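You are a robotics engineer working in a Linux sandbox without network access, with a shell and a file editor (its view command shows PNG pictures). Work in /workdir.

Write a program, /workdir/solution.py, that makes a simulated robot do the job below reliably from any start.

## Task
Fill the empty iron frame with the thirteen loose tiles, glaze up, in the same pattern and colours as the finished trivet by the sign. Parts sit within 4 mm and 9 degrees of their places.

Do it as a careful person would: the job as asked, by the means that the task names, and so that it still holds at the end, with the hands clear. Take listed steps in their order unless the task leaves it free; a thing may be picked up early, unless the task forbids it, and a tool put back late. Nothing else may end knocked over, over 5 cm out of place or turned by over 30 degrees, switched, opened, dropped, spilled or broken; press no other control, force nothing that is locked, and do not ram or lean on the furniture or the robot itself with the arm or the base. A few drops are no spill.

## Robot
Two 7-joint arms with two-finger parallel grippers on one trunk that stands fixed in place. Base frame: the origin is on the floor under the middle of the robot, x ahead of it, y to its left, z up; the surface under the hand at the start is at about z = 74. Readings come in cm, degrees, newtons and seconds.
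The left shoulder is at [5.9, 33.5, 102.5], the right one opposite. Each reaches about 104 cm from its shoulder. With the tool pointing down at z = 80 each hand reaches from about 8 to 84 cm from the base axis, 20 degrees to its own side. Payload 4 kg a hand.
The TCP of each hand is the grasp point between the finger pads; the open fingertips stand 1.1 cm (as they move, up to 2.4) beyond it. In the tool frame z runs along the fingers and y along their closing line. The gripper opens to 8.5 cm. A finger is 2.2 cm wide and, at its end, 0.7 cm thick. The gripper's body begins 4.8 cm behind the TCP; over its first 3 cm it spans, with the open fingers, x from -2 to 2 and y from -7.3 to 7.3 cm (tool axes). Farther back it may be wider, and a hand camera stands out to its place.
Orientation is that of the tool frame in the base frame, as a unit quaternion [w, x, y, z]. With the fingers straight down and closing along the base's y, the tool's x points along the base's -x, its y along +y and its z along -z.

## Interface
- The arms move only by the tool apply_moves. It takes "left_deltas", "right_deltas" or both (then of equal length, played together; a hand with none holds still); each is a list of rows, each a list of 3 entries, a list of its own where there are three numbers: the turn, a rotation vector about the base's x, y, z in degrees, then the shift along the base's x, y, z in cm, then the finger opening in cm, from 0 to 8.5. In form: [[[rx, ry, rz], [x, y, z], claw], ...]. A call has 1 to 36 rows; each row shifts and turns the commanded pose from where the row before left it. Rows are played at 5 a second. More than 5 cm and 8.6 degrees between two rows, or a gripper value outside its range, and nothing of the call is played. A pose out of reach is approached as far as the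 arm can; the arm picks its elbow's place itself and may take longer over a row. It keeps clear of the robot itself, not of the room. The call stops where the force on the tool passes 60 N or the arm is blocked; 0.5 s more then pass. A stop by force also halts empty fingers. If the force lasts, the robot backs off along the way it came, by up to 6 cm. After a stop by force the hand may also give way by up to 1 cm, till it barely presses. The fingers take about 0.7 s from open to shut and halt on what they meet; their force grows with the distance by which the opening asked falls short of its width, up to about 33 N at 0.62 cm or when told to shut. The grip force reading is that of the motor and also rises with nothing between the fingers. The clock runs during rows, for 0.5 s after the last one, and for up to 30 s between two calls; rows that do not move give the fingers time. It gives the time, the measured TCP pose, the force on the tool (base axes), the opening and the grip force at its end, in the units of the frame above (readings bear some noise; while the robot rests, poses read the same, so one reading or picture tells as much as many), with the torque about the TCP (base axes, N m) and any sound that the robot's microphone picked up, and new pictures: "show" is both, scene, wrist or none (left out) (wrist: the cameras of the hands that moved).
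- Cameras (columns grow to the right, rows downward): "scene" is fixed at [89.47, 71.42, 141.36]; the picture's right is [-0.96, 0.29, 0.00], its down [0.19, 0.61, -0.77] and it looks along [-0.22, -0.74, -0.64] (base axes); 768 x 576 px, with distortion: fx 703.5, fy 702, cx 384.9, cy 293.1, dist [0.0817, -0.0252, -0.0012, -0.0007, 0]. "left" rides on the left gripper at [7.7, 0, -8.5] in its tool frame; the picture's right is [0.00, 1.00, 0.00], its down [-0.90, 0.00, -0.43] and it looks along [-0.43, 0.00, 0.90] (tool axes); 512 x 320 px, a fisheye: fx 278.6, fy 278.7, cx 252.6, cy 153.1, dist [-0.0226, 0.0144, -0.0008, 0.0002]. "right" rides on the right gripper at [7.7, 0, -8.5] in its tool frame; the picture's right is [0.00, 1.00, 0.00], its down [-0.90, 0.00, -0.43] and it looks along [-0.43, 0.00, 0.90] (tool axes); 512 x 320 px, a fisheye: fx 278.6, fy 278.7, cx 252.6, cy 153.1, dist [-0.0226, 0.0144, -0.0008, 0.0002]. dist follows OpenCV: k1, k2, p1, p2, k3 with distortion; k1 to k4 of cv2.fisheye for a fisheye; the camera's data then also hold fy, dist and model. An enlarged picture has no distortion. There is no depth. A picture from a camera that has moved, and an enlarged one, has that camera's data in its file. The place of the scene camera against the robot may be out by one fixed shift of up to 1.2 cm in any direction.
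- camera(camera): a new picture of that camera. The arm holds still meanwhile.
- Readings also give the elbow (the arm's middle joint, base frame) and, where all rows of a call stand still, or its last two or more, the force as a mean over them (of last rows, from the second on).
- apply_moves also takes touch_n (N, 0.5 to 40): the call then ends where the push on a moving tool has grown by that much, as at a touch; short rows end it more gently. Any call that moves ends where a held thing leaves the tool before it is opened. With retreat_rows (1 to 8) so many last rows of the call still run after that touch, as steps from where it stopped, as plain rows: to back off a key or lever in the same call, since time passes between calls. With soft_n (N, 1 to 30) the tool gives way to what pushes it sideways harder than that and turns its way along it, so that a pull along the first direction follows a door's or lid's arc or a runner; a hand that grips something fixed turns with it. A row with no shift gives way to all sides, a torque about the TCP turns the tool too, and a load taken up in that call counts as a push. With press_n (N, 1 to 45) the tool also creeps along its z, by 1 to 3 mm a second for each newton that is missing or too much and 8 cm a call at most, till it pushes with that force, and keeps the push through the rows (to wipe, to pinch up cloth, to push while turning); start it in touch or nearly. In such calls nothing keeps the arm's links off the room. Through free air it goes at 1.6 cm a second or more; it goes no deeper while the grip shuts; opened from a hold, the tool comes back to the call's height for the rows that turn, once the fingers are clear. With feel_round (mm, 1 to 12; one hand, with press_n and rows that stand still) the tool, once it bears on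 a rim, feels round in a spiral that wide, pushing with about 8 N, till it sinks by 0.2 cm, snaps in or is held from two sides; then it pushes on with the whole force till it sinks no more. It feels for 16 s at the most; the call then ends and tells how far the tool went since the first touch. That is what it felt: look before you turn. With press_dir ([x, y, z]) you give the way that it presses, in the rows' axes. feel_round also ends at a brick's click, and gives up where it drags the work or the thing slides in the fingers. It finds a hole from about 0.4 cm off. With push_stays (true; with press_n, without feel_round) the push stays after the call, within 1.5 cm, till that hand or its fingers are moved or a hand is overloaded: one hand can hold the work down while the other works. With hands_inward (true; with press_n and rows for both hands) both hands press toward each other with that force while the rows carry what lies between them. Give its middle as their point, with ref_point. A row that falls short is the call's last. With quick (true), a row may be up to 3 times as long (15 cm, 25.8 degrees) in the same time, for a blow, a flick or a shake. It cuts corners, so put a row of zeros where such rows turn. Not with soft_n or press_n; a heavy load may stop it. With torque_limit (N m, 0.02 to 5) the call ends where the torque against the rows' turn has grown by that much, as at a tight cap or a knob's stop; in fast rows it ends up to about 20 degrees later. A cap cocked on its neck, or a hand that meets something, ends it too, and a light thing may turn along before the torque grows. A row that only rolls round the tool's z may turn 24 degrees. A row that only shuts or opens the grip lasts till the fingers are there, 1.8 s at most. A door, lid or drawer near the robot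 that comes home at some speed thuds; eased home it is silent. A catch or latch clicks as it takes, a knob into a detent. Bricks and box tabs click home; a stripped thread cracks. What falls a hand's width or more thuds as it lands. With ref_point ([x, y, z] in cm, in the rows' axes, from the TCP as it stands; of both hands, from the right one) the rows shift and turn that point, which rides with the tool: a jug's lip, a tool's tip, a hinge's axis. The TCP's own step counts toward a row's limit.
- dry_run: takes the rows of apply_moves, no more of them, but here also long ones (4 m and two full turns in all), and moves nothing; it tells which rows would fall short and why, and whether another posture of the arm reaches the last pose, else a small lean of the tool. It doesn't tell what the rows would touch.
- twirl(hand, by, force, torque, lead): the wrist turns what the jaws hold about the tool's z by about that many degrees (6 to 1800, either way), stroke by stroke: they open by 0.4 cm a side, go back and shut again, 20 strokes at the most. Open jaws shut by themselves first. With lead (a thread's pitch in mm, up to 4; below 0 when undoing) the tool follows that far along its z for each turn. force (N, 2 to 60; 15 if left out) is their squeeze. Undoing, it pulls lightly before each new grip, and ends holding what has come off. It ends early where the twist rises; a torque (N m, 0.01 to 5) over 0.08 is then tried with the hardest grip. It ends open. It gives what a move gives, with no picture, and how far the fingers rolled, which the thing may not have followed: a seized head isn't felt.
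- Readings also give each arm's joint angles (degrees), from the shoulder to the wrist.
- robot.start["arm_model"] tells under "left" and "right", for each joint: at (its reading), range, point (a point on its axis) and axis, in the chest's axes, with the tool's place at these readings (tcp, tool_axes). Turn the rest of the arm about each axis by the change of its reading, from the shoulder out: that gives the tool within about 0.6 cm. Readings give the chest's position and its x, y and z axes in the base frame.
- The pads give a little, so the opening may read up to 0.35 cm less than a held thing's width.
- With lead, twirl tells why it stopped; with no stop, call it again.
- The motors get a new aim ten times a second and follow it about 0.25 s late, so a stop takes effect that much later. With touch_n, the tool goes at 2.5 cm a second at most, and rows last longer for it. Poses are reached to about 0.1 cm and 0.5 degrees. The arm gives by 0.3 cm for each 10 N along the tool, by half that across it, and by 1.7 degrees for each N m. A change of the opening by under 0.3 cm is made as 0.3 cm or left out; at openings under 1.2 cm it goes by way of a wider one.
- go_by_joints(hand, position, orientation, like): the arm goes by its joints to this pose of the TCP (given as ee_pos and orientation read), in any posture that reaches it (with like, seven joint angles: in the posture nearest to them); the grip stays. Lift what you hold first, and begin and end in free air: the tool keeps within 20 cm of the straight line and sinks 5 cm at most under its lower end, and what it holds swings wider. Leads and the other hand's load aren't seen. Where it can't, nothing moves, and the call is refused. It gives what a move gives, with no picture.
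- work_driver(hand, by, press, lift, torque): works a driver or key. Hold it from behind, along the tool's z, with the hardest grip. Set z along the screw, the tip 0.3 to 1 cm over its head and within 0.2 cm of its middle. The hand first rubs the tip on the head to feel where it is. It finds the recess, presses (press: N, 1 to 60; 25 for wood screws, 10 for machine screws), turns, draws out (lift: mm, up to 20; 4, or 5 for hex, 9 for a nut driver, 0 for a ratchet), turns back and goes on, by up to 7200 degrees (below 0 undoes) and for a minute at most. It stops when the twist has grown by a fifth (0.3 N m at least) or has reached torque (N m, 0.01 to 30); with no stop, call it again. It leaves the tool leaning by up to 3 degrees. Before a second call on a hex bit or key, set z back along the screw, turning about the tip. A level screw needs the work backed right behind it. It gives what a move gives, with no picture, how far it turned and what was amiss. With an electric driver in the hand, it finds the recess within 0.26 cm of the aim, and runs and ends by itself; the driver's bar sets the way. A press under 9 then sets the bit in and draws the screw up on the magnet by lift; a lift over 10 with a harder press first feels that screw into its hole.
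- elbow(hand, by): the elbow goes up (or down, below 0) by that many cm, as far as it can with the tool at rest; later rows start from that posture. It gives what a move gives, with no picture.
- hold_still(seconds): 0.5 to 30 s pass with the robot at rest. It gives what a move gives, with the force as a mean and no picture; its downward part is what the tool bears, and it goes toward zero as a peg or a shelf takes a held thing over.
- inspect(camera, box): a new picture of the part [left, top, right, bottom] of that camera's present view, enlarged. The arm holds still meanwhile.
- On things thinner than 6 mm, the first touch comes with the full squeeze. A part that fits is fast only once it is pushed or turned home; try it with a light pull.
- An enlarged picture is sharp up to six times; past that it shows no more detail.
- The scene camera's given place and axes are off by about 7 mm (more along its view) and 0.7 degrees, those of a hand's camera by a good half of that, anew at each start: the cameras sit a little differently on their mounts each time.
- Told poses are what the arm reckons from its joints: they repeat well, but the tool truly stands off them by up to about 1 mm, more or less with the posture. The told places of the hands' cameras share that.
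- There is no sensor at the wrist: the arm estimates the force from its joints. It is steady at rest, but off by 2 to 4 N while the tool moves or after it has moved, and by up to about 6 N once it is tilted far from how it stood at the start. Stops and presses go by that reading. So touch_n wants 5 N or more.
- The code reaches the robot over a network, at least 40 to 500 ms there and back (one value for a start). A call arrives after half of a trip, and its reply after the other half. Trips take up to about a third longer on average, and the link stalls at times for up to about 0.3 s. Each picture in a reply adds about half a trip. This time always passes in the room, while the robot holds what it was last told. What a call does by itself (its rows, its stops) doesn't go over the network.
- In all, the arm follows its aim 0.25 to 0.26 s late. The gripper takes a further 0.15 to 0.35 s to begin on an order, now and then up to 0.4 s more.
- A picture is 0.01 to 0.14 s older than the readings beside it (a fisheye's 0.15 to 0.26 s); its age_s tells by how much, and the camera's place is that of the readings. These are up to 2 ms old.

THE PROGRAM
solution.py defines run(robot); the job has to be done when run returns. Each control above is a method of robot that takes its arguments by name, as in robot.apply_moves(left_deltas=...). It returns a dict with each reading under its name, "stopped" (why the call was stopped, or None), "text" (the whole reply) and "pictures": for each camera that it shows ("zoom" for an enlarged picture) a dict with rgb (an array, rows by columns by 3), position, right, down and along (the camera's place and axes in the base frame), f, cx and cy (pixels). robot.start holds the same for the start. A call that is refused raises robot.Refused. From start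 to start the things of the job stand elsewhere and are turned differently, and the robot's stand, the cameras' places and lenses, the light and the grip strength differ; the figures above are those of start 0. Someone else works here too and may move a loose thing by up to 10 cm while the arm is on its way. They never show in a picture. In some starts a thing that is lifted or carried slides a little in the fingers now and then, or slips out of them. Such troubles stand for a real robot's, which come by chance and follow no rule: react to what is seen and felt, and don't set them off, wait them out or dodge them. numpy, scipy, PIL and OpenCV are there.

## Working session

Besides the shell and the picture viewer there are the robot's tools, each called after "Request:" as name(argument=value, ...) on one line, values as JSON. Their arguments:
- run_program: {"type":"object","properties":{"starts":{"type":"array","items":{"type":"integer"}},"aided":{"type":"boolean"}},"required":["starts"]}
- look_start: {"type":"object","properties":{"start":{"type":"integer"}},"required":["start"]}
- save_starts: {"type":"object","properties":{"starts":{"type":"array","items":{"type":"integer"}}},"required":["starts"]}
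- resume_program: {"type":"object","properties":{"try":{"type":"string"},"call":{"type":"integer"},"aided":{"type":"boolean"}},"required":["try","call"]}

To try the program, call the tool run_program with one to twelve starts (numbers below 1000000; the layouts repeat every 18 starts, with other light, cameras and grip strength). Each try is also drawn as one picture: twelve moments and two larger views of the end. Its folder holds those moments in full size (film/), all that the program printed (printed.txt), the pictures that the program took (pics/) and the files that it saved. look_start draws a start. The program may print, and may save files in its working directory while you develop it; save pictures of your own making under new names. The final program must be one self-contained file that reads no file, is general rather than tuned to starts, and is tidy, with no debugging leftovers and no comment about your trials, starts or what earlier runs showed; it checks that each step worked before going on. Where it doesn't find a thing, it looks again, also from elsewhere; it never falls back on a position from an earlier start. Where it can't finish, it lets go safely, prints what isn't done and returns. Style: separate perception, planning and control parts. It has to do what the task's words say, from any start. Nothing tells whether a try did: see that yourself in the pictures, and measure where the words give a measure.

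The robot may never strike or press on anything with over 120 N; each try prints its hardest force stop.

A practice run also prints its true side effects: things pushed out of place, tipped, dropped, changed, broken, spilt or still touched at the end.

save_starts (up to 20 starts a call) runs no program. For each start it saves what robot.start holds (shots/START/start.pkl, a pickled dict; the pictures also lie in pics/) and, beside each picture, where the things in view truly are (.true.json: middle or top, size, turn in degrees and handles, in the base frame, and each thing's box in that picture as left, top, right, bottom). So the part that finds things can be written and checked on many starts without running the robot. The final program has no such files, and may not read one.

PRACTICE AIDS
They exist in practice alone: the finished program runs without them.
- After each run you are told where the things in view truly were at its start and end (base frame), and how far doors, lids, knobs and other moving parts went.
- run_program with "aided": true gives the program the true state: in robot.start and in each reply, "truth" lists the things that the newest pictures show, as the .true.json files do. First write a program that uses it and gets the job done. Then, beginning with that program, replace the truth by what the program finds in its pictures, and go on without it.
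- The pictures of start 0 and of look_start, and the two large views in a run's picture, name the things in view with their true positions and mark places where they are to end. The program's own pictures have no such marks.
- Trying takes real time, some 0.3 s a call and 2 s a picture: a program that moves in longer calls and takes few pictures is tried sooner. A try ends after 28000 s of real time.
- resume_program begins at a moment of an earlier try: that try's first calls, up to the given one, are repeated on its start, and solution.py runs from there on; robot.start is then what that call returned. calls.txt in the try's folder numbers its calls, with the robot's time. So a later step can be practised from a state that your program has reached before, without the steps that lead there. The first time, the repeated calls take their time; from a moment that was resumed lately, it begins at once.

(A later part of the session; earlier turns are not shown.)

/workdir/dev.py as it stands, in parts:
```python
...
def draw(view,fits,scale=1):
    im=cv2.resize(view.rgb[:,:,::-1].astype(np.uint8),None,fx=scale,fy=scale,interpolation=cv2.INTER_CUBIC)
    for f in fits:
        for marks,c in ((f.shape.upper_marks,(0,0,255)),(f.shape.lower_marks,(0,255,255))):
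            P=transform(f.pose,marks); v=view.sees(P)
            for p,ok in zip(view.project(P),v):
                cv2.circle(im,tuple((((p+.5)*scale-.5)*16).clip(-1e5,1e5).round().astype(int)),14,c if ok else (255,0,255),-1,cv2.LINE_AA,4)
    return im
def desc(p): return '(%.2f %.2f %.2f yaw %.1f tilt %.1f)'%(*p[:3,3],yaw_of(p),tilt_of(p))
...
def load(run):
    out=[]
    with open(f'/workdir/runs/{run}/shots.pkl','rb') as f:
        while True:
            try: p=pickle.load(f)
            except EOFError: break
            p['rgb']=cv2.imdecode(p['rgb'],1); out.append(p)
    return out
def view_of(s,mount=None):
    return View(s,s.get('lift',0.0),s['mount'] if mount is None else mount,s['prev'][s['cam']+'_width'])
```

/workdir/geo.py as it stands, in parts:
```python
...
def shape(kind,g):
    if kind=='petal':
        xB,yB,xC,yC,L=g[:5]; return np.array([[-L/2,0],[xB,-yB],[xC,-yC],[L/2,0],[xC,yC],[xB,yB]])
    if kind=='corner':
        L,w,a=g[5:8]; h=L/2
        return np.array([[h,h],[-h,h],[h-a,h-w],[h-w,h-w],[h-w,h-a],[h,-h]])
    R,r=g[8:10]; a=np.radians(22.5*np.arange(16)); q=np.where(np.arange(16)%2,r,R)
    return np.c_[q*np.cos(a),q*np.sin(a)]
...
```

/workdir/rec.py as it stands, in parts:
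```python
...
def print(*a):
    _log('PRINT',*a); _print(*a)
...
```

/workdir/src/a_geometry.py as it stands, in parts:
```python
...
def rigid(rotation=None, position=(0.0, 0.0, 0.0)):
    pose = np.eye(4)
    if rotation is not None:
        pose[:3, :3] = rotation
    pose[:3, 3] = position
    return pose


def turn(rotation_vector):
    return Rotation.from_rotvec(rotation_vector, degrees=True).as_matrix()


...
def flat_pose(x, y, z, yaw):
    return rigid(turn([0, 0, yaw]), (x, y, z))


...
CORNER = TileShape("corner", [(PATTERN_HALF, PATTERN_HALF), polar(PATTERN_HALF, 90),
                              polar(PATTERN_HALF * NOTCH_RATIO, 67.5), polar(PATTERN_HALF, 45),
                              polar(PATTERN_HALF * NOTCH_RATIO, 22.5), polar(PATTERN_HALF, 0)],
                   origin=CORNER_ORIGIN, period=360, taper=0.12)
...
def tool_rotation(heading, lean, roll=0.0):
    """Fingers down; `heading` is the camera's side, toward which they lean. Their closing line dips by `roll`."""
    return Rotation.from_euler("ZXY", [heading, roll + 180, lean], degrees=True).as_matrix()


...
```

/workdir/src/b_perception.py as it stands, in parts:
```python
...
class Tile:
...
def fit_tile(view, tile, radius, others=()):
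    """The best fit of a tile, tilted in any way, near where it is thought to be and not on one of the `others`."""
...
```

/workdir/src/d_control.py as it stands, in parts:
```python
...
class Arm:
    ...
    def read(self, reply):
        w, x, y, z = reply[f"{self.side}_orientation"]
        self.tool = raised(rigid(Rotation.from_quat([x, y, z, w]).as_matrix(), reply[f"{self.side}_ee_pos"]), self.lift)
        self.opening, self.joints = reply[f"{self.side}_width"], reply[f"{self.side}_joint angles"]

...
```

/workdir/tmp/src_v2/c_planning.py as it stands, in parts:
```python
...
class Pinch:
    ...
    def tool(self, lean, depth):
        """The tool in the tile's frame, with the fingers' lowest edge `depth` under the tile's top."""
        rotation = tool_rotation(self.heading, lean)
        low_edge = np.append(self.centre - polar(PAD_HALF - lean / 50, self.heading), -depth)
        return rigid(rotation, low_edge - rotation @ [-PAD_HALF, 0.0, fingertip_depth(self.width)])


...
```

```bash
cd /workdir && grep -n -B16 -A14 "does not sit well" runs/010_start31/log.txt | cut -c1-230; echo ------; grep -n -B8 -A3 "does not lie as it did" runs/010_start25/log.txt | cut -c1-230; echo -----; grep -n "find_by_either" runs/010_start25/log.txt runs/010_start19/log.txt| cut -c1-230 | head -30; grep -n "unfold_to" -A1 runs/010_*/log.txt | cut -c1-220 | head -20
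```

```text
65-    locate_tile white corner (60.56 0.96 77.00 yaw -178.4 tilt 0.0) from (60.55 0.92 77.00 yaw -178.6 tilt 0.0) 1.00/0.79 1.00/0.79 1.00/0.79 1.00/0.79
66-MOVE white corner (80.81 -21.44 75.60 yaw 117.1 tilt 0.0) right hlr 27/16/-0 w 1.93 cost 1.6 SLOT (60.32 10.51 77.00 yaw 91.4 tilt 0.0)
67-  [55] t=118.7 travel<look_down r [60.7, 2.8, 86.3] err [-0.08, -0.02, -0.04] [-0.1, 0.0, -0.0] J[-19, 26, 28, -20] w=8.52 F=[-1.3, 0.3, 0.6] 
68-  [56] picture 19 look_down<measure_frame f=378
69-    locate_frame (65.26 5.83 76.30 yaw 1.4 tilt 0.0) from (65.23 5.83 76.30 yaw 1.4 tilt 0.0) 0.99/1.00 0.99/1.00 0.99/1.00 0.99/1.00
70-  [57] t=122.0 travel<pick r [81.3, -19.9, 81.3] err [0.04, -0.04, -0.0] [0.0, 0.0, 0.2] J[-25, 21, 60, 12] w=8.52 F=[-0.3, 0.7, 0.5] 
71-  [58] picture 20 pick f=590
72-    locate_tile white corner (80.74 -21.50 75.60 yaw 117.4 tilt 0.0) from (80.81 -21.44 75.60 yaw 117.1 tilt 0.0) 1.00/1.00 1.00/1.00 1.00/1.00 1.00/1.00
73-  [59] t=124.1 travel<pick r [81.2, -19.9, 79.7] err [-0.01, 0.02, 0.01] [0.0, 0.0, -0.2] J[-25, 21, 57, 11] w=3.36 F=[-2.5, 1.3, -0.8] 
74-  [60] t=126.1 feel_to<pick r [81.2, -19.9, 77.4] err [-0.02, 0.04, -0.0] [0.0, 0.0, -0.2] J[-24, 21, 55, 11] w=3.36 F=[-0.8, 1.3, -1.0] 
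75-  [61] t=128.2 set_claw<pick r [81.2, -19.9, 77.4]  J[-24, 21, 55, 11] w=1.92 F=[-0.6, 1.4, -1.2] 
76-  [62] t=130.0 travel<carry r [81.3, -19.9, 81.1] err [0.07, 0.02, -0.02] [0.0, 0.0, 0.0] J[-25, 20, 59, 12] w=1.92 F=[-1.7, 0.4, 0.0] 
77-  [63] t=133.6 travel<carry r [61.5, 11.7, 81.1] err [0.03, -0.0, -0.04] [0.1, -0.1, 0.4] J[-7, 20, 54, -52] w=1.92 F=[-1.7, 0.6, -1.1] 
78-  [64] picture 21 place f=285
79-  [65] picture 22 see_grip f=484
80-    locate_tile white corner None from (60.38 10.50 79.35 yaw 91.9 tilt 0.1) 0.76/0.59 0.76/0.59 0.74/0.59 0.66/0.55 0.69/0.67 0.61/0.57 0.41/0.47 0.63/0.74 0.62/0.59 0.60/0.60 0.51/0.71
81:PRINT Setback: the white corner does not sit well in the fingers.
82-  [66] t=151.9 travel<carry r [61.4, 11.7, 82.6] err [-0.03, -0.05, 0.04] [0.1, 0.0, 0.0] J[-7, 20, 56, -52] w=1.92 F=[-2.0, 1.1, -1.0] 
83-  [67] t=155.7 travel<carry r [67.1, -28.8, 81.1] err [0.0, -0.05, -0.04] [-0.1, 0.0, -0.0] J[-16, 22, 33, -18] w=1.92 F=[-1.0, 0.7, -0.6] 
84-  [68] picture 23 see_grip f=484
85-    locate_tile white corner (65.99 -30.05 79.37 yaw 93.4 tilt 0.0) from (66.00 -30.05 79.37 yaw 93.3 tilt 0.1) 1.00/0.59 0.35/0.64 0.91/0.59 0.91/0.59
86-  [69] t=159.2 feel_to<lower_to r [67.1, -28.8, 77.4] err [0.05, 0.0, 0.01] [0.0, -0.1, 0.1] J[-14, 23, 28, -19] w=1.92 F=[-0.8, 1.8, 1.1] 
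87-  [70] t=160.6 set_claw<let_go r [67.1, -28.8, 77.3]  J[-14, 23, 29, -19] w=2.64 F=[-1.6, -0.3, 0.2] 
88-  [71] t=162.2 travel<withdraw r [67.0, -28.8, 80.3] err [-0.02, 0.01, 0.02] [0.0, 0.0, 0.0] J[-16, 22, 32, -18] w=2.64 F=[-1.3, 0.2, 0.2] 
89-  [72] t=164.2 travel<rise r [67.1, -28.8, 87.6] err [0.02, 0.01, 0.06] [0.0, 0.0, 0.0] J[-20, 20, 42, -16] w=2.64 F=[-1.7, 1.6, -0.8] 
90-SURVEY
91-  [73] t=166.9 travel<look_down r [60.7, 2.8, 86.3] err [-0.05, -0.01, 0.0] [-0.1, -0.5, -0.3] J[-20, 30, 29, -24] w=8.52 F=[-0.5, 0.1, 0.5] 
92-  [74] picture 24 look_down<measure_frame f=379
93-    locate_frame (65.25 5.81 76.30 yaw 1.4 tilt 0.0) from (65.26 5.83 76.30 yaw 1.4 tilt 0.0) 1.00/1.00 1.00/1.00 1.00/1.00 1.00/1.00
94-TRUTH odd []
95-  [75] t=171.1 travel<look_at_table r [48.7, -17.0, 100.0] err [0.05, 0.02, -0.01] [-0.0, 0.2, 0.1] J[-10, 21, 40, -43] w=8.52 F=[-2.1, 0.0, -0.1] 
------
88-MOVE white corner (61.69 38.26 75.60 yaw 84.9 tilt 0.0) left hlr 85/0/-0 w 1.93 cost 0.5 SLOT (70.66 11.48 77.00 yaw 1.4 tilt 0.0)
89-  [72] t=153.1 travel<park r [42.1, -40.0, 98.0] err [0.09, 0.0, -0.02] [0.2, 0.2, -0.1] J[-15, 4, 62, 7] w=2.64 F=[1.4, 0.4, 0.0] 
90-  [73] t=156.3 travel<look_down l [61.1, 8.8, 86.4] err [0.03, -0.02, 0.0] [0.1, -0.5, 0.3] J[6, -10, 20, 9] w=8.53 F=[-0.9, -0.3, -1.4] 
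91-  [74] picture 24 look_down<measure_frame f=379
92-    locate_frame (65.98 6.82 76.30 yaw 1.3 tilt 0.0) from (65.97 6.57 76.30 yaw 1.4 tilt 0.0) 0.93/1.00 0.93/1.00 0.93/1.00 0.93/1.00
93-  [75] t=160.9 travel<pick l [60.4, 36.9, 81.1] err [0.05, 0.03, -0.01] [-0.3, -0.2, -0.1] J[38, -35, 57, -54] w=8.53 F=[0.1, -0.8, -0.9] 
94-  [76] picture 25 pick f=548
95-    locate_tile white corner None from (61.69 38.26 75.60 yaw 84.9 tilt 0.0) 0.03/1.00 0.03/1.00
96:PRINT Setback: the white corner does not lie as it did.
97-  [77] t=178.4 travel<rise l [60.4, 36.9, 86.1] err [-0.08, 0.03, -0.01] [0.2, -0.0, -0.1] J[40, -32, 63, -56] w=8.53 F=[-1.1, -2.8, -1.1] 
98-SURVEY
99-  [78] t=182.3 travel<look_down l [61.1, 9.1, 86.4] err [0.02, 0.1, 0.01] [-0.0, -0.0, 0.0] J[6, -11, 20, 10] w=8.53 F=[-0.7, -1.4, -1.0] 
-----
runs/010_start25/log.txt:527:    find_by_either_face green petal [('(65.50 11.65 79.08 yaw 144.2 tilt 138.2)', np.float64(0.92))] from (62.03 9.87 77.00 yaw 0.0 tilt 0.0) 
runs/010_start25/log.txt:564:    find_by_either_face green petal [] from (60.11 11.07 77.00 yaw 0.0 tilt 0.0) 
runs/010_start25/log.txt:567:    find_by_either_face green petal [('(60.33 11.16 78.31 yaw 4.1 tilt 84.9)', np.float64(0.89))] from (60.11 11.07 77.00 yaw 0.0 tilt 0.0) 
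runs/010_start25/log.txt:570:    find_by_either_face green petal [('(62.39 12.79 75.79 yaw 37.5 tilt 175.1)', np.float64(0.75))] from (60.11 11.07 77.00 yaw 0.0 tilt 0.0) 
runs/010_start25/log.txt:573:    find_by_either_face green petal [('(60.36 11.44 78.83 yaw 5.6 tilt 89.9)', np.float64(1.0))] from (60.11 11.07 77.00 yaw 0.0 tilt 0.0) 
runs/010_start19/log.txt:155:    find_by_either_face white corner [('(66.29 18.61 75.40 yaw 44.5 tilt 164.6)', np.float64(0.87))] from (65.92 18.47 77.00 yaw 0.0 tilt 0.0) 
runs/010_start19/log.txt:156:    find_by_either_face blue petal [('(69.06 22.21 75.60 yaw 75.6 tilt 0.0)', np.float64(0.86))] from (65.92 18.47 77.00 yaw 0.0 tilt 0.0) 
runs/010_start19/log.txt:159:    find_by_either_face white corner [('(66.69 19.30 75.40 yaw 0.0 tilt 180.0)', np.float64(0.76))] from (65.92 18.47 77.00 yaw 0.0 tilt 0.0) 
runs/010_start19/log.txt:160:    find_by_either_face blue petal [('(69.13 22.22 75.60 yaw 75.6 tilt 0.0)', np.float64(0.89)), ('(64.10 16.49 75.73 yaw -14.0 tilt 97.6)', np.float64(0.75))] from (65.92 18.47 77.00 yaw 0.0 tilt 0.0)
runs/010_start19/log.txt:163:    find_by_either_face white corner [('(66.46 18.72 74.83 yaw 7.4 tilt 154.7)', np.float64(1.0))] from (65.92 18.47 77.00 yaw 0.0 tilt 0.0) 
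runs/010_start19/log.txt:164:    find_by_either_face blue petal [('(69.07 22.34 75.60 yaw 75.7 tilt 0.0)', np.float64(0.86))] from (65.92 18.47 77.00 yaw 0.0 tilt 0.0) 
runs/010_start19/log.txt:226:    find_by_either_face white corner [('(66.28 18.49 75.62 yaw 91.9 tilt 165.5)', np.float64(0.87))] from (66.08 18.36 77.00 yaw 0.0 tilt 0.0) 
runs/010_start19/log.txt:227:    find_by_either_face blue petal [('(69.07 22.25 75.60 yaw 75.6 tilt 0.0)', np.float64(0.86)), ('(68.67 19.22 78.97 yaw 80.9 tilt 117.5)', np.float64(0.75))] from (66.08 18.36 77.00 yaw 0.0 tilt 0.0)
runs/010_start19/log.txt:230:    find_by_either_face white corner [('(66.81 19.18 75.40 yaw 0.0 tilt 180.0)', np.float64(0.8))] from (66.08 18.36 77.00 yaw 0.0 tilt 0.0) 
runs/010_start19/log.txt:231:    find_by_either_face blue petal [('(69.13 22.21 75.60 yaw 75.7 tilt 0.0)', np.float64(0.96))] from (66.08 18.36 77.00 yaw 0.0 tilt 0.0) 
runs/010_start19/log.txt:248:    find_by_either_face white corner [('(66.12 18.49 76.09 yaw 152.3 tilt 155.9)', np.float64(0.91))] from (66.08 18.36 77.00 yaw 0.0 tilt 0.0) 
runs/010_start19/log.txt:307:    find_by_either_face white corner [] from (50.29 18.63 77.00 yaw 0.0 tilt 0.0) 
runs/010_start19/log.txt:310:    find_by_either_face white corner [] from (50.29 18.63 77.00 yaw 0.0 tilt 0.0) 
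runs/010_start19/log.txt:313:    find_by_either_face white corner [] from (50.29 18.63 77.00 yaw 0.0 tilt 0.0) 
runs/010_start19/log.txt:359:    find_by_either_face white corner [] from (50.33 18.68 77.00 yaw 0.0 tilt 0.0) 
runs/010_start19/log.txt:362:    find_by_either_face white corner [] from (50.33 18.68 77.00 yaw 0.0 tilt 0.0) 
runs/010_start19/log.txt:365:    find_by_either_face white corner [] from (50.33 18.68 77.00 yaw 0.0 tilt 0.0) 
runs/010_start19/log.txt:409:    find_by_either_face white corner [] from (50.32 18.64 77.00 yaw 0.0 tilt 0.0) 
runs/010_start19/log.txt:412:    find_by_either_face white corner [] from (50.32 18.64 77.00 yaw 0.0 tilt 0.0) 
runs/010_start19/log.txt:415:    find_by_either_face white corner [] from (50.32 18.64 77.00 yaw 0.0 tilt 0.0) 
runs/010_start19/log.txt:463:    find_by_either_face white corner [] from (50.31 18.59 77.00 yaw 0.0 tilt 0.0) 
runs/010_start19/log.txt:466:    find_by_either_face white corner [] from (50.31 18.59 77.00 yaw 0.0 tilt 0.0) 
runs/010_start19/log.txt:469:    find_by_either_face white corner [] from (50.31 18.59 77.00 yaw 0.0 tilt 0.0) 
runs/010_start19/log.txt:515:    find_by_either_face white corner [] from (50.33 18.65 77.00 yaw 0.0 tilt 0.0) 
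runs/010_start19/log.txt:518:    find_by_either_face white corner [] from (50.33 18.65 77.00 yaw 0.0 tilt 0.0) 
```

```bash
cd /workdir && cat mont.py; cat > t36.py <<'EOF'
from dev import *
a=load('010_start31'); b=load('010_start25'); c=load('010_start19')
ims=[]
v=view_of(a[22]); t=Tile(CORNER,'white',flat_pose(60.38,10.50,79.35,91.9)); f=fit_tile(v,t,.7); print(desc(f.pose),f.support)
ims.append(draw(v,[f],2)); ims.append(draw(view_of(b[25]),[],2))
idx=[i for i,s in enumerate(c) if 'follow_clay' in s['chain']]; print(idx)
import re
L=open('runs/010_start19/log.txt').read().split('\n')
for n in (305,308,311):
    i=int(re.search(r'picture (\d+)',L[n]).group(1)); ims.append(draw(view_of(c[i]),[],2)); print(i)
H=480
ims=[cv2.resize(i,(int(i.shape[1]*H/i.shape[0]),H)) for i in ims]
W=max(sum(i.shape[1] for i in ims[:2]),sum(i.shape[1] for i in ims[2:]))
pad=lambda r:np.pad(np.hstack(r),((0,0),(0,W-sum(i.shape[1] for i in r)),(0,0)))
cv2.imwrite('tmp/v.png',np.vstack([pad(ims[:2]),pad(ims[2:])]))
EOF
python3 t36.py; sed -n 300,320p runs/010_start19/log.txt | cut -c1-250
```

```text
import sys,cv2,numpy as np
def mont(files,out,cols=2,w=None):
    ims=[cv2.imread(f) if isinstance(f,str) else f for f in files]
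    if w: ims=[cv2.resize(i,(w,int(i.shape[0]*w/i.shape[1])),interpolation=cv2.INTER_AREA if w<i.shape[1] else cv2.INTER_CUBIC) for i in ims]
    H=max(i.shape[0] for i in ims);W=max(i.shape[1] for i in ims)
    rows=(len(ims)+cols-1)//cols
    m=np.zeros((rows*H,cols*W,3),np.uint8)
    for k,i in enumerate(ims):
        r,c=divmod(k,cols); m[r*H:r*H+i.shape[0],c*W:c*W+i.shape[1]]=i
        if isinstance(files[k],str): cv2.putText(m,files[k].split('/')[-1],(c*W+4,r*H+14),0,0.45,(0,0,255),1)
    cv2.imwrite(out,m)
if __name__=='__main__':
    mont(sys.argv[4:],sys.argv[1],int(sys.argv[2]),int(sys.argv[3]) or None)
(60.52 10.44 79.85 yaw 91.8 tilt 6.9) 0.7352941176470589
[40, 41, 42, 61, 62, 69, 82, 83, 84, 97, 98, 99, 112, 113, 114, 127, 128, 129, 142, 143, 144, 157, 158, 159, 172, 173, 174, 187, 188, 189, 202, 203, 204]
82
83
84
  [230] t=1122.8 travel<rise l [45.6, 18.5, 91.4] err [0.0, 0.07, -0.03] [0.0, 0.0, 0.0] J[-5, 3, 15, -1] w=8.48 F=[-1.4, 0.9, -0.9] 
  [231] t=1126.2 park<use l [41.9, 40.0, 98.0]  J[3, 0, 62, 12] w=8.48 F=[-2.0, 0.1, 1.1] 
  [232] t=1129.2 travel<look_down l [56.2, 11.3, 81.6] err [0.05, -0.11, -0.06] [-0.1, 0.1, -0.1] J[-2, 6, 7, -4] w=8.48 F=[-1.5, -0.5, 0.3] 
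  [233] picture 81 look_down<look_closely f=490
    locate_tile white corner None from (61.11 9.19 75.60 yaw 17.6 tilt 0.0) 0.45/1.00 0.41/1.00 0.45/1.00 0.47/1.00 0.48/1.00 0.40/1.00 0.10/1.00 0.36/1.00 0.41/1.00 0.47/1.00 0.36/1.00
  [234] t=1154.5 travel<look_down l [45.2, 20.4, 84.0] err [-0.04, 0.04, 0.0] [-0.3, -0.2, -0.1] J[-1, 6, -4, -4] w=8.48 F=[-2.9, 2.4, -0.8] 
  [235] picture 82 look_down<follow_clay f=624
    find_by_either_face white corner [] from (50.29 18.63 77.00 yaw 0.0 tilt 0.0) 
  [236] t=1188.7 travel<look_down l [52.4, 24.6, 86.4] err [0.08, -0.03, -0.04] [-0.3, 0.1, 0.0] J[35, -25, 54, -59] w=8.48 F=[-2.7, 2.1, 1.6] 
  [237] picture 83 look_down<follow_clay f=769
    find_by_either_face white corner [] from (50.29 18.63 77.00 yaw 0.0 tilt 0.0) 
  [238] t=1225.0 travel<look_down l [48.2, 12.6, 86.4] err [-0.05, -0.07, -0.03] [0.2, -0.3, 0.2] J[-15, 11, 50, 73] w=8.48 F=[-1.2, 2.2, 1.4] 
  [239] picture 84 look_down<follow_clay f=773
    find_by_either_face white corner [] from (50.29 18.63 77.00 yaw 0.0 tilt 0.0) 
  [240] t=1258.5 travel<look_down l [39.6, 20.6, 84.2] err [3.02, -2.6, 0.68] [5.0, 8.5, -22.7] J[-51, -32, -15, 66] w=8.48 F=[-1.3, -0.9, -0.8] left hand out of reach, approached as far as the arm can: row 10 (row 10: joint 4 at its end (1 is at the
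PRINT Setback: the left arm fell short of its goal.
  [241] t=1260.2 travel<rise l [39.6, 20.6, 86.5] err [-0.05, -0.08, 0.03] [-0.0, 0.0, -0.2] J[-52, -33, -7, 66] w=8.48 F=[-0.2, 0.5, 0.8] 
SURVEY
  [242] t=1262.8 travel<look_down l [59.4, 7.5, 86.4] err [0.03, -0.03, 0.06] [0.3, 0.1, -0.3] J[19, -31, 22, 28] w=8.48 F=[-2.1, 2.2, -0.3] 
  [243] picture 85 look_down<measure_frame f=384
    locate_frame (64.18 5.18 76.30 yaw 12.8 tilt 0.0) from (64.17 5.18 76.30 yaw 12.9 tilt 0.0) 1.00/1.00 1.00/1.00 1.00/1.00 1.00/1.00
```

View /workdir/tmp/v.png

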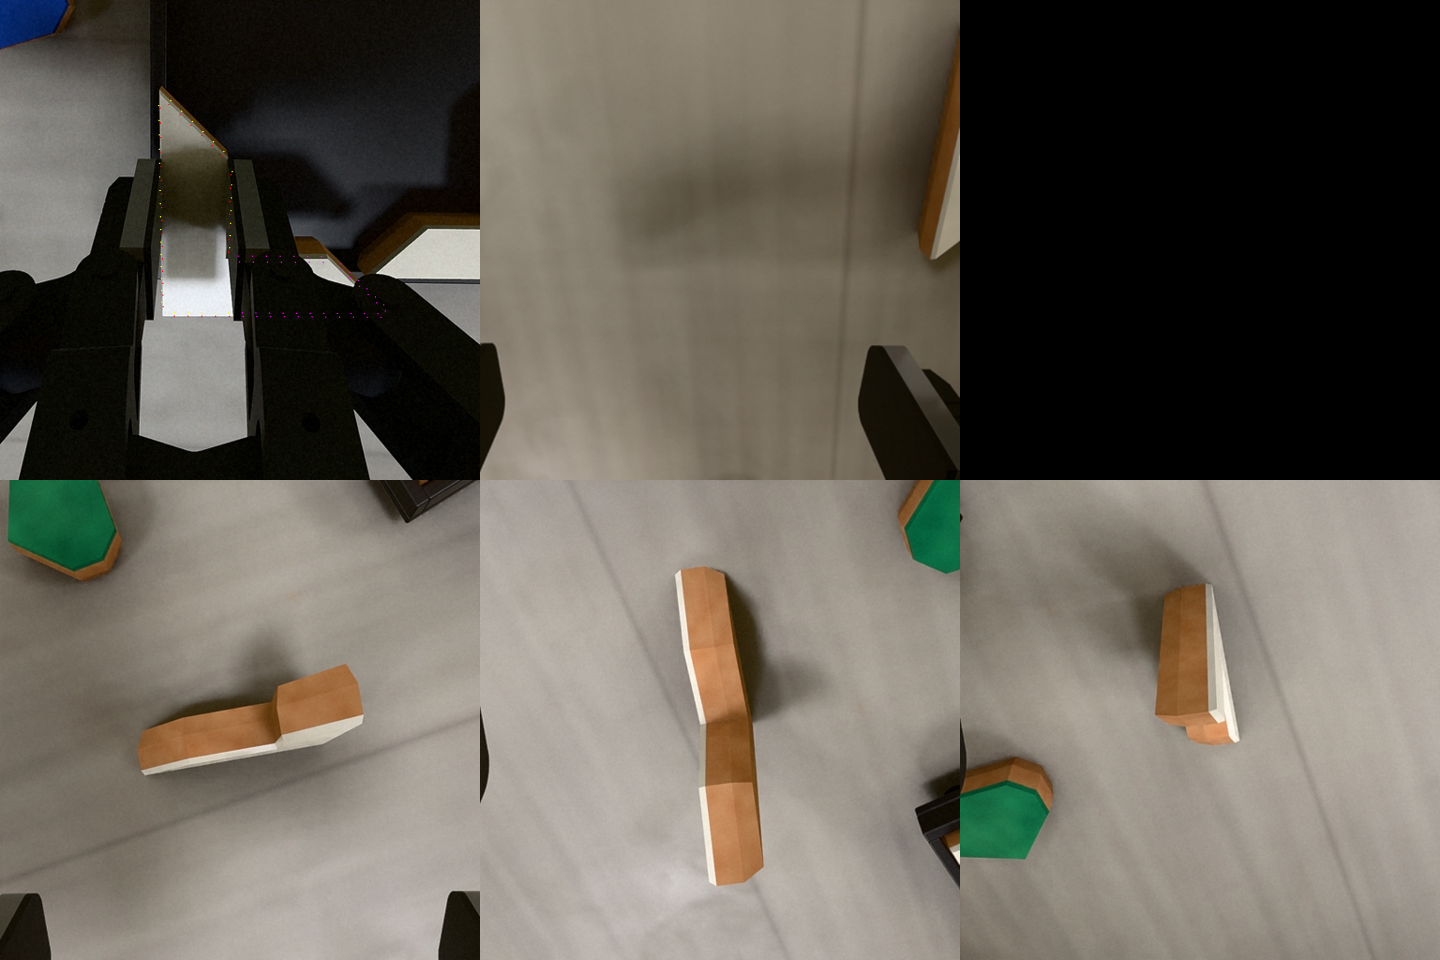

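```bash
cd /workdir && grep -h -A1 "picture .* see_grip" runs/00[6-9]_*/log.txt runs/010_*/log.txt | grep locate_tile | python3 -c "
import sys,re,numpy as np
r=[]
for l in sys.stdin:
    s=[float(x) for x in re.findall(r' (\d\.\d\d)/',l)]
    if s: r.append((max(s),l.strip()[:200]))
r.sort(); print(len(r),np.percentile([x[0] for x in r],[0,1,5,10,25,50]))
for x in r[:12]: print(x)
"; cat t34.py | head -40
```

```text
259 [0.75   0.7774 0.83   0.87   0.91   0.96  ]
(0.75, 'locate_tile white corner None from (60.41 0.05 79.34 yaw -167.4 tilt 0.2) 0.75/0.34 0.75/0.34 0.75/0.34')
(0.76, 'locate_tile white corner None from (60.38 10.50 79.35 yaw 91.9 tilt 0.1) 0.76/0.59 0.76/0.59 0.74/0.59 0.66/0.55 0.69/0.67 0.61/0.57 0.41/0.47 0.63/0.74 0.62/0.59 0.60/0.60 0.51/0.71')
(0.76, 'locate_tile white corner None from (63.10 9.68 79.40 yaw 90.1 tilt 0.4) 0.76/0.36 0.76/0.36 0.76/0.36')
(0.79, 'locate_tile white corner (63.17 -1.34 79.36 yaw -178.7 tilt 0.0) from (63.25 -1.41 79.36 yaw -177.6 tilt 0.1) 0.79/0.59 0.53/0.88 0.76/0.59 0.51/0.84 0.51/0.81 0.48/0.86 0.42/0.78 0.53/0.88 0.39/0.84 ')
(0.79, 'locate_tile white corner None from (60.39 -0.02 79.41 yaw -167.3 tilt 0.2) 0.79/0.33 0.79/0.33 0.79/0.33')
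(0.82, 'locate_tile green petal (59.35 5.27 79.39 yaw 177.6 tilt 0.0) from (59.33 5.34 79.39 yaw 178.0 tilt 0.1) 0.82/1.00 0.82/1.00 0.43/1.00 0.82/1.00 0.82/1.00 0.69/0.93 0.68/0.89 0.82/1.00 0.71/1.00 0.57/')
(0.82, 'locate_tile green petal (60.48 3.73 79.44 yaw 177.0 tilt 0.0) from (60.49 3.75 79.44 yaw 177.0 tilt 0.1) 0.82/1.00 0.82/1.00 0.36/1.00 0.82/1.00 0.56/0.89 0.82/1.00 0.64/0.89 0.58/0.86 0.58/0.68 0.65/')
(0.82, 'locate_tile green petal (63.36 4.90 79.43 yaw 179.8 tilt 0.2) from (63.34 4.98 79.37 yaw 179.9 tilt 0.2) 0.82/1.00 0.82/1.00 0.61/1.00')
(0.82, 'locate_tile green petal (67.70 9.27 79.39 yaw 90.2 tilt 0.5) from (67.82 9.43 79.38 yaw 90.1 tilt 0.1) 0.82/1.00 0.82/1.00 0.50/1.00')
(0.82, 'locate_tile white corner None from (60.00 33.99 79.45 yaw 90.6 tilt 0.4) 0.82/0.59 0.76/0.59 0.68/0.59 0.43/0.40 0.53/0.59 0.28/0.43 0.41/0.50 0.38/0.50 0.14/0.72 0.30/0.52 0.30/0.64')
(0.82, 'locate_tile white corner None from (63.01 9.75 79.40 yaw 89.7 tilt 0.3) 0.82/0.38 0.82/0.38 0.82/0.38')
(0.83, 'locate_tile green petal (65.20 7.87 79.43 yaw 88.0 tilt 0.0) from (65.27 8.00 79.43 yaw 87.9 tilt 0.2) 0.82/1.00 0.71/1.00 0.36/1.00 0.82/1.00 0.79/0.86 0.71/1.00 0.64/0.79 0.82/1.00 0.79/0.86 0.41/0.')
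from dev import *
import sys
rows=[]
for run in sys.argv[1:]:
    S=load(run)
    for k,s in enumerate(S):
        if s['chain'][1]=='place' and S[min(k+1,len(S)-1)]['chain'][1]=='see_grip':
            v=view_of(s); tf=[truth_pose(t)[1] for t in s['truth'] if t['name']=='empty iron frame']
            if not tf: continue
            points, _, _, st = edge_offsets(v, FRAME, tf[0], 0.5)
            vis = v.sees(points) & ~behind_mosaic(v, tf[0], points)
            ax = np.abs(FRAME.mark_directions[:, 0]) > 0.5
            r=[(int(m.sum()),round(float(np.mean(st[m]>.3)),2),round(float(np.mean(st[m]>.2)),2)) for m in (vis&ax,vis&~ax) if m.sum()>6]
            rows.append((min([x[1] for x in r],default=1),run,k,r))
rows.sort(); print(len(rows))
for r in rows[:12]: print(r)
_,run,k,_=rows[0]; ims=[]
for _,run,k,_ in rows[:3]:
    s=load(run)[k]; ims.append(draw(view_of(s),[Fit(FRAME,[truth_pose(t)[1] for t in s['truth'] if t['name']=='empty iron frame'][0])]))
mont(ims,'tmp/m.png',3)
```

```bash
cd /workdir && grep -n -m3 -B3 "fell short" runs/010_start31/log.txt | cut -c1-330; grep -n -m2 -B7 "fell short" runs/010_start19/log.txt | cut -c1-300; cat > t37.py <<'EOF'
from dev import *
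S=np.array([5.9,33.5,102.5]); L1,L2=42.08,31.44
def bends(tool):
    W=tool[:3,3]-30.95*tool[:3,2]-S; d=np.linalg.norm(W); u=W/d
    up=np.array([0,0,1.])-u[2]*u; up/=np.linalg.norm(up)
    a=np.arccos(np.clip((L2**2+d*d-L1**2)/(2*L2*d),-1,1))
    return round(d,1),[round(np.degrees(np.arccos(turn(sw*u)@(np.cos(a)*u-np.sin(a)*up)@tool[:3,2]))) for sw in (-50,-25,0,25,50)]
for p,h,l in (((59,21,82),56,-50),((59,21,77),56,-50),((51,18,77),11,-50),((51,18,81),11,-50),((51,18,88),11,-50),((51,18,81),90,-50),((51,18,81),-110,-50),((76,0,81),0,0),((68,0,81),60,20),((68,0,81),90,20)):
    print(p,h,l,bends(rigid(tool_rotation(h,l),p)))
EOF
python3 t37.py
```

```text
515-  [393] t=862.7 set_claw<pick l [70.0, 15.1, 77.4]  J[9, 1, 24, 68] w=4.71 F=[0.6, -0.7, 0.9] 
516-  [394] t=864.9 travel<carry l [70.0, 15.1, 82.7] err [-0.02, 0.01, -0.03] [0.1, 0.1, 0.1] J[9, 2, 30, 68] w=4.71 F=[0.7, 0.7, -2.8] 
517-  [395] t=867.9 travel<carry l [64.5, 18.2, 82.9] err [5.71, -3.13, -0.34] [19.7, -22.1, -77.1] J[28, -14, 118, 4] w=4.71 F=[1.0, -0.5, -2.0] left hand out of reach, approached as far as the arm can: row 11 (row 11: joint 6 at its end (1 is at the shou
518:PRINT Setback: the left arm fell short of its goal.
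519-  [396] t=869.7 travel<carry l [64.4, 18.3, 84.4] err [-0.1, 0.09, -0.01] [-0.0, -0.1, -0.1] J[15, -2, 119, 3] w=4.71 F=[1.0, -1.0, -3.3] 
520-  [397] t=870.5 travel<carry l [64.4, 18.3, 84.4] err [5.61, -3.04, 1.93] [19.7, -22.3, -77.2] J[15, -2, 119, 3] w=4.71 F=[0.8, -0.9, -3.3] left hand out of reach, approached as far as the arm can: row 1 (row 1: joint 6 at its end (1 is at the should
521:PRINT Setback: the left arm fell short of its goal.
522-  [398] t=872.2 travel<carry l [64.2, 18.3, 85.9] err [-0.18, 0.03, 0.01] [-0.2, -0.4, -0.0] J[15, -2, 117, 4] w=4.71 F=[-0.3, -1.0, -2.8] 
523-  [399] t=873.0 travel<carry l [64.2, 18.3, 85.9] err [5.42, -3.01, 3.42] [19.8, -22.8, -77.1] J[15, -2, 117, 4] w=4.71 F=[-0.3, -0.9, -2.9] left hand out of reach, approached as far as the arm can: row 1 (row 1: joint 6 at its end (1 is at the should
524:PRINT Setback: the left arm fell short of its goal.
254-  [195] t=914.9 set_claw<pick l [63.9, 17.7, 78.0]  J[14, 69, -5, -74] w=1.88 F=[-0.9, -0.8, 0.0] 
255-  [196] t=917.4 travel<carry l [63.9, 17.8, 83.2] err [-0.01, 0.05, 0.05] [-0.0, -0.0, -0.0] J[-13, 68, 13, -65] w=1.88 F=[-0.3, -1.3, -0.7] 
256-  [197] t=921.0 travel<carry l [51.9, 17.1, 84.9] err [0.06, -0.09, -0.05] [0.0, 0.0, 0.1] J[-32, 6, 118, -33] w=1.88 F=[-2.8, 4.3, 1.4] 
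257-  [198] t=925.2 feel_to<lower_to l [51.9, 17.2, 79.5] err [0.05, 0.02, 0.82] [0.1, 0.0, 0.2] J[-30, 7, 114, -31] w=1.88 F=[-3.4, 1.7, 2.9] stopped in row 17 (left hand): the force on the tool changed by as much as was asked; the commanded pose now l
258-  [199] t=926.8 set_claw<let_go l [51.9, 17.2, 79.5]  J[-30, 7, 114, -31] w=2.68 F=[-2.9, 1.6, 2.2] 
259-  [200] t=928.7 travel<withdraw l [51.9, 17.2, 82.6] err [0.05, -0.03, 0.03] [0.1, 0.0, -0.2] J[-30, 6, 116, -32] w=2.68 F=[-4.4, 5.1, 0.3] 
260-  [201] t=930.1 travel<rise l [52.0, 17.2, 85.4] err [0.07, 0.01, -3.45] [0.0, -0.7, 0.1] J[-31, 5, 117, -33] w=2.68 F=[-3.7, 4.9, 3.1] left hand out of reach, approached as far as the arm can: row 3 (row 3: joint 6 at its end (1 is at the should
261:PRINT Setback: the left arm fell short of its goal.
262-  [202] t=931.4 travel<rise l [52.1, 17.3, 87.0] err [0.13, 0.11, -1.68] [-0.5, -0.8, 0.8] J[-31, 5, 117, -34] w=2.68 F=[-3.0, 3.6, 3.2] left hand out of reach, approached as far as the arm can: row 2 (row 2: joint 6 at its end (1 is at the should
263:PRINT Setback: the left arm fell short of its goal.
(59, 21, 82) 56 -50 (np.float64(66.7), [91, 91, 97, 105, 116])
(59, 21, 77) 56 -50 (np.float64(67.0), [88, 88, 93, 102, 113])
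(51, 18, 77) 11 -50 (np.float64(69.5), [112, 110, 111, 115, 121])
(51, 18, 81) 11 -50 (np.float64(69.3), [114, 112, 113, 117, 124])
(51, 18, 88) 11 -50 (np.float64(69.5), [119, 118, 119, 123, 130])
(51, 18, 81) 90 -50 (np.float64(45.9), [34, 41, 58, 79, 101])
(51, 18, 81) -110 -50 (np.float64(52.9), [106, 87, 71, 59, 56])
(76, 0, 81) 0 0 (np.float64(78.3), [97, 97, 97, 97, 97])
(68, 0, 81) 60 20 (np.float64(71.4), [92, 87, 83, 82, 84])
(68, 0, 81) 90 20 (np.float64(76.5), [107, 107, 107, 107, 107])
```

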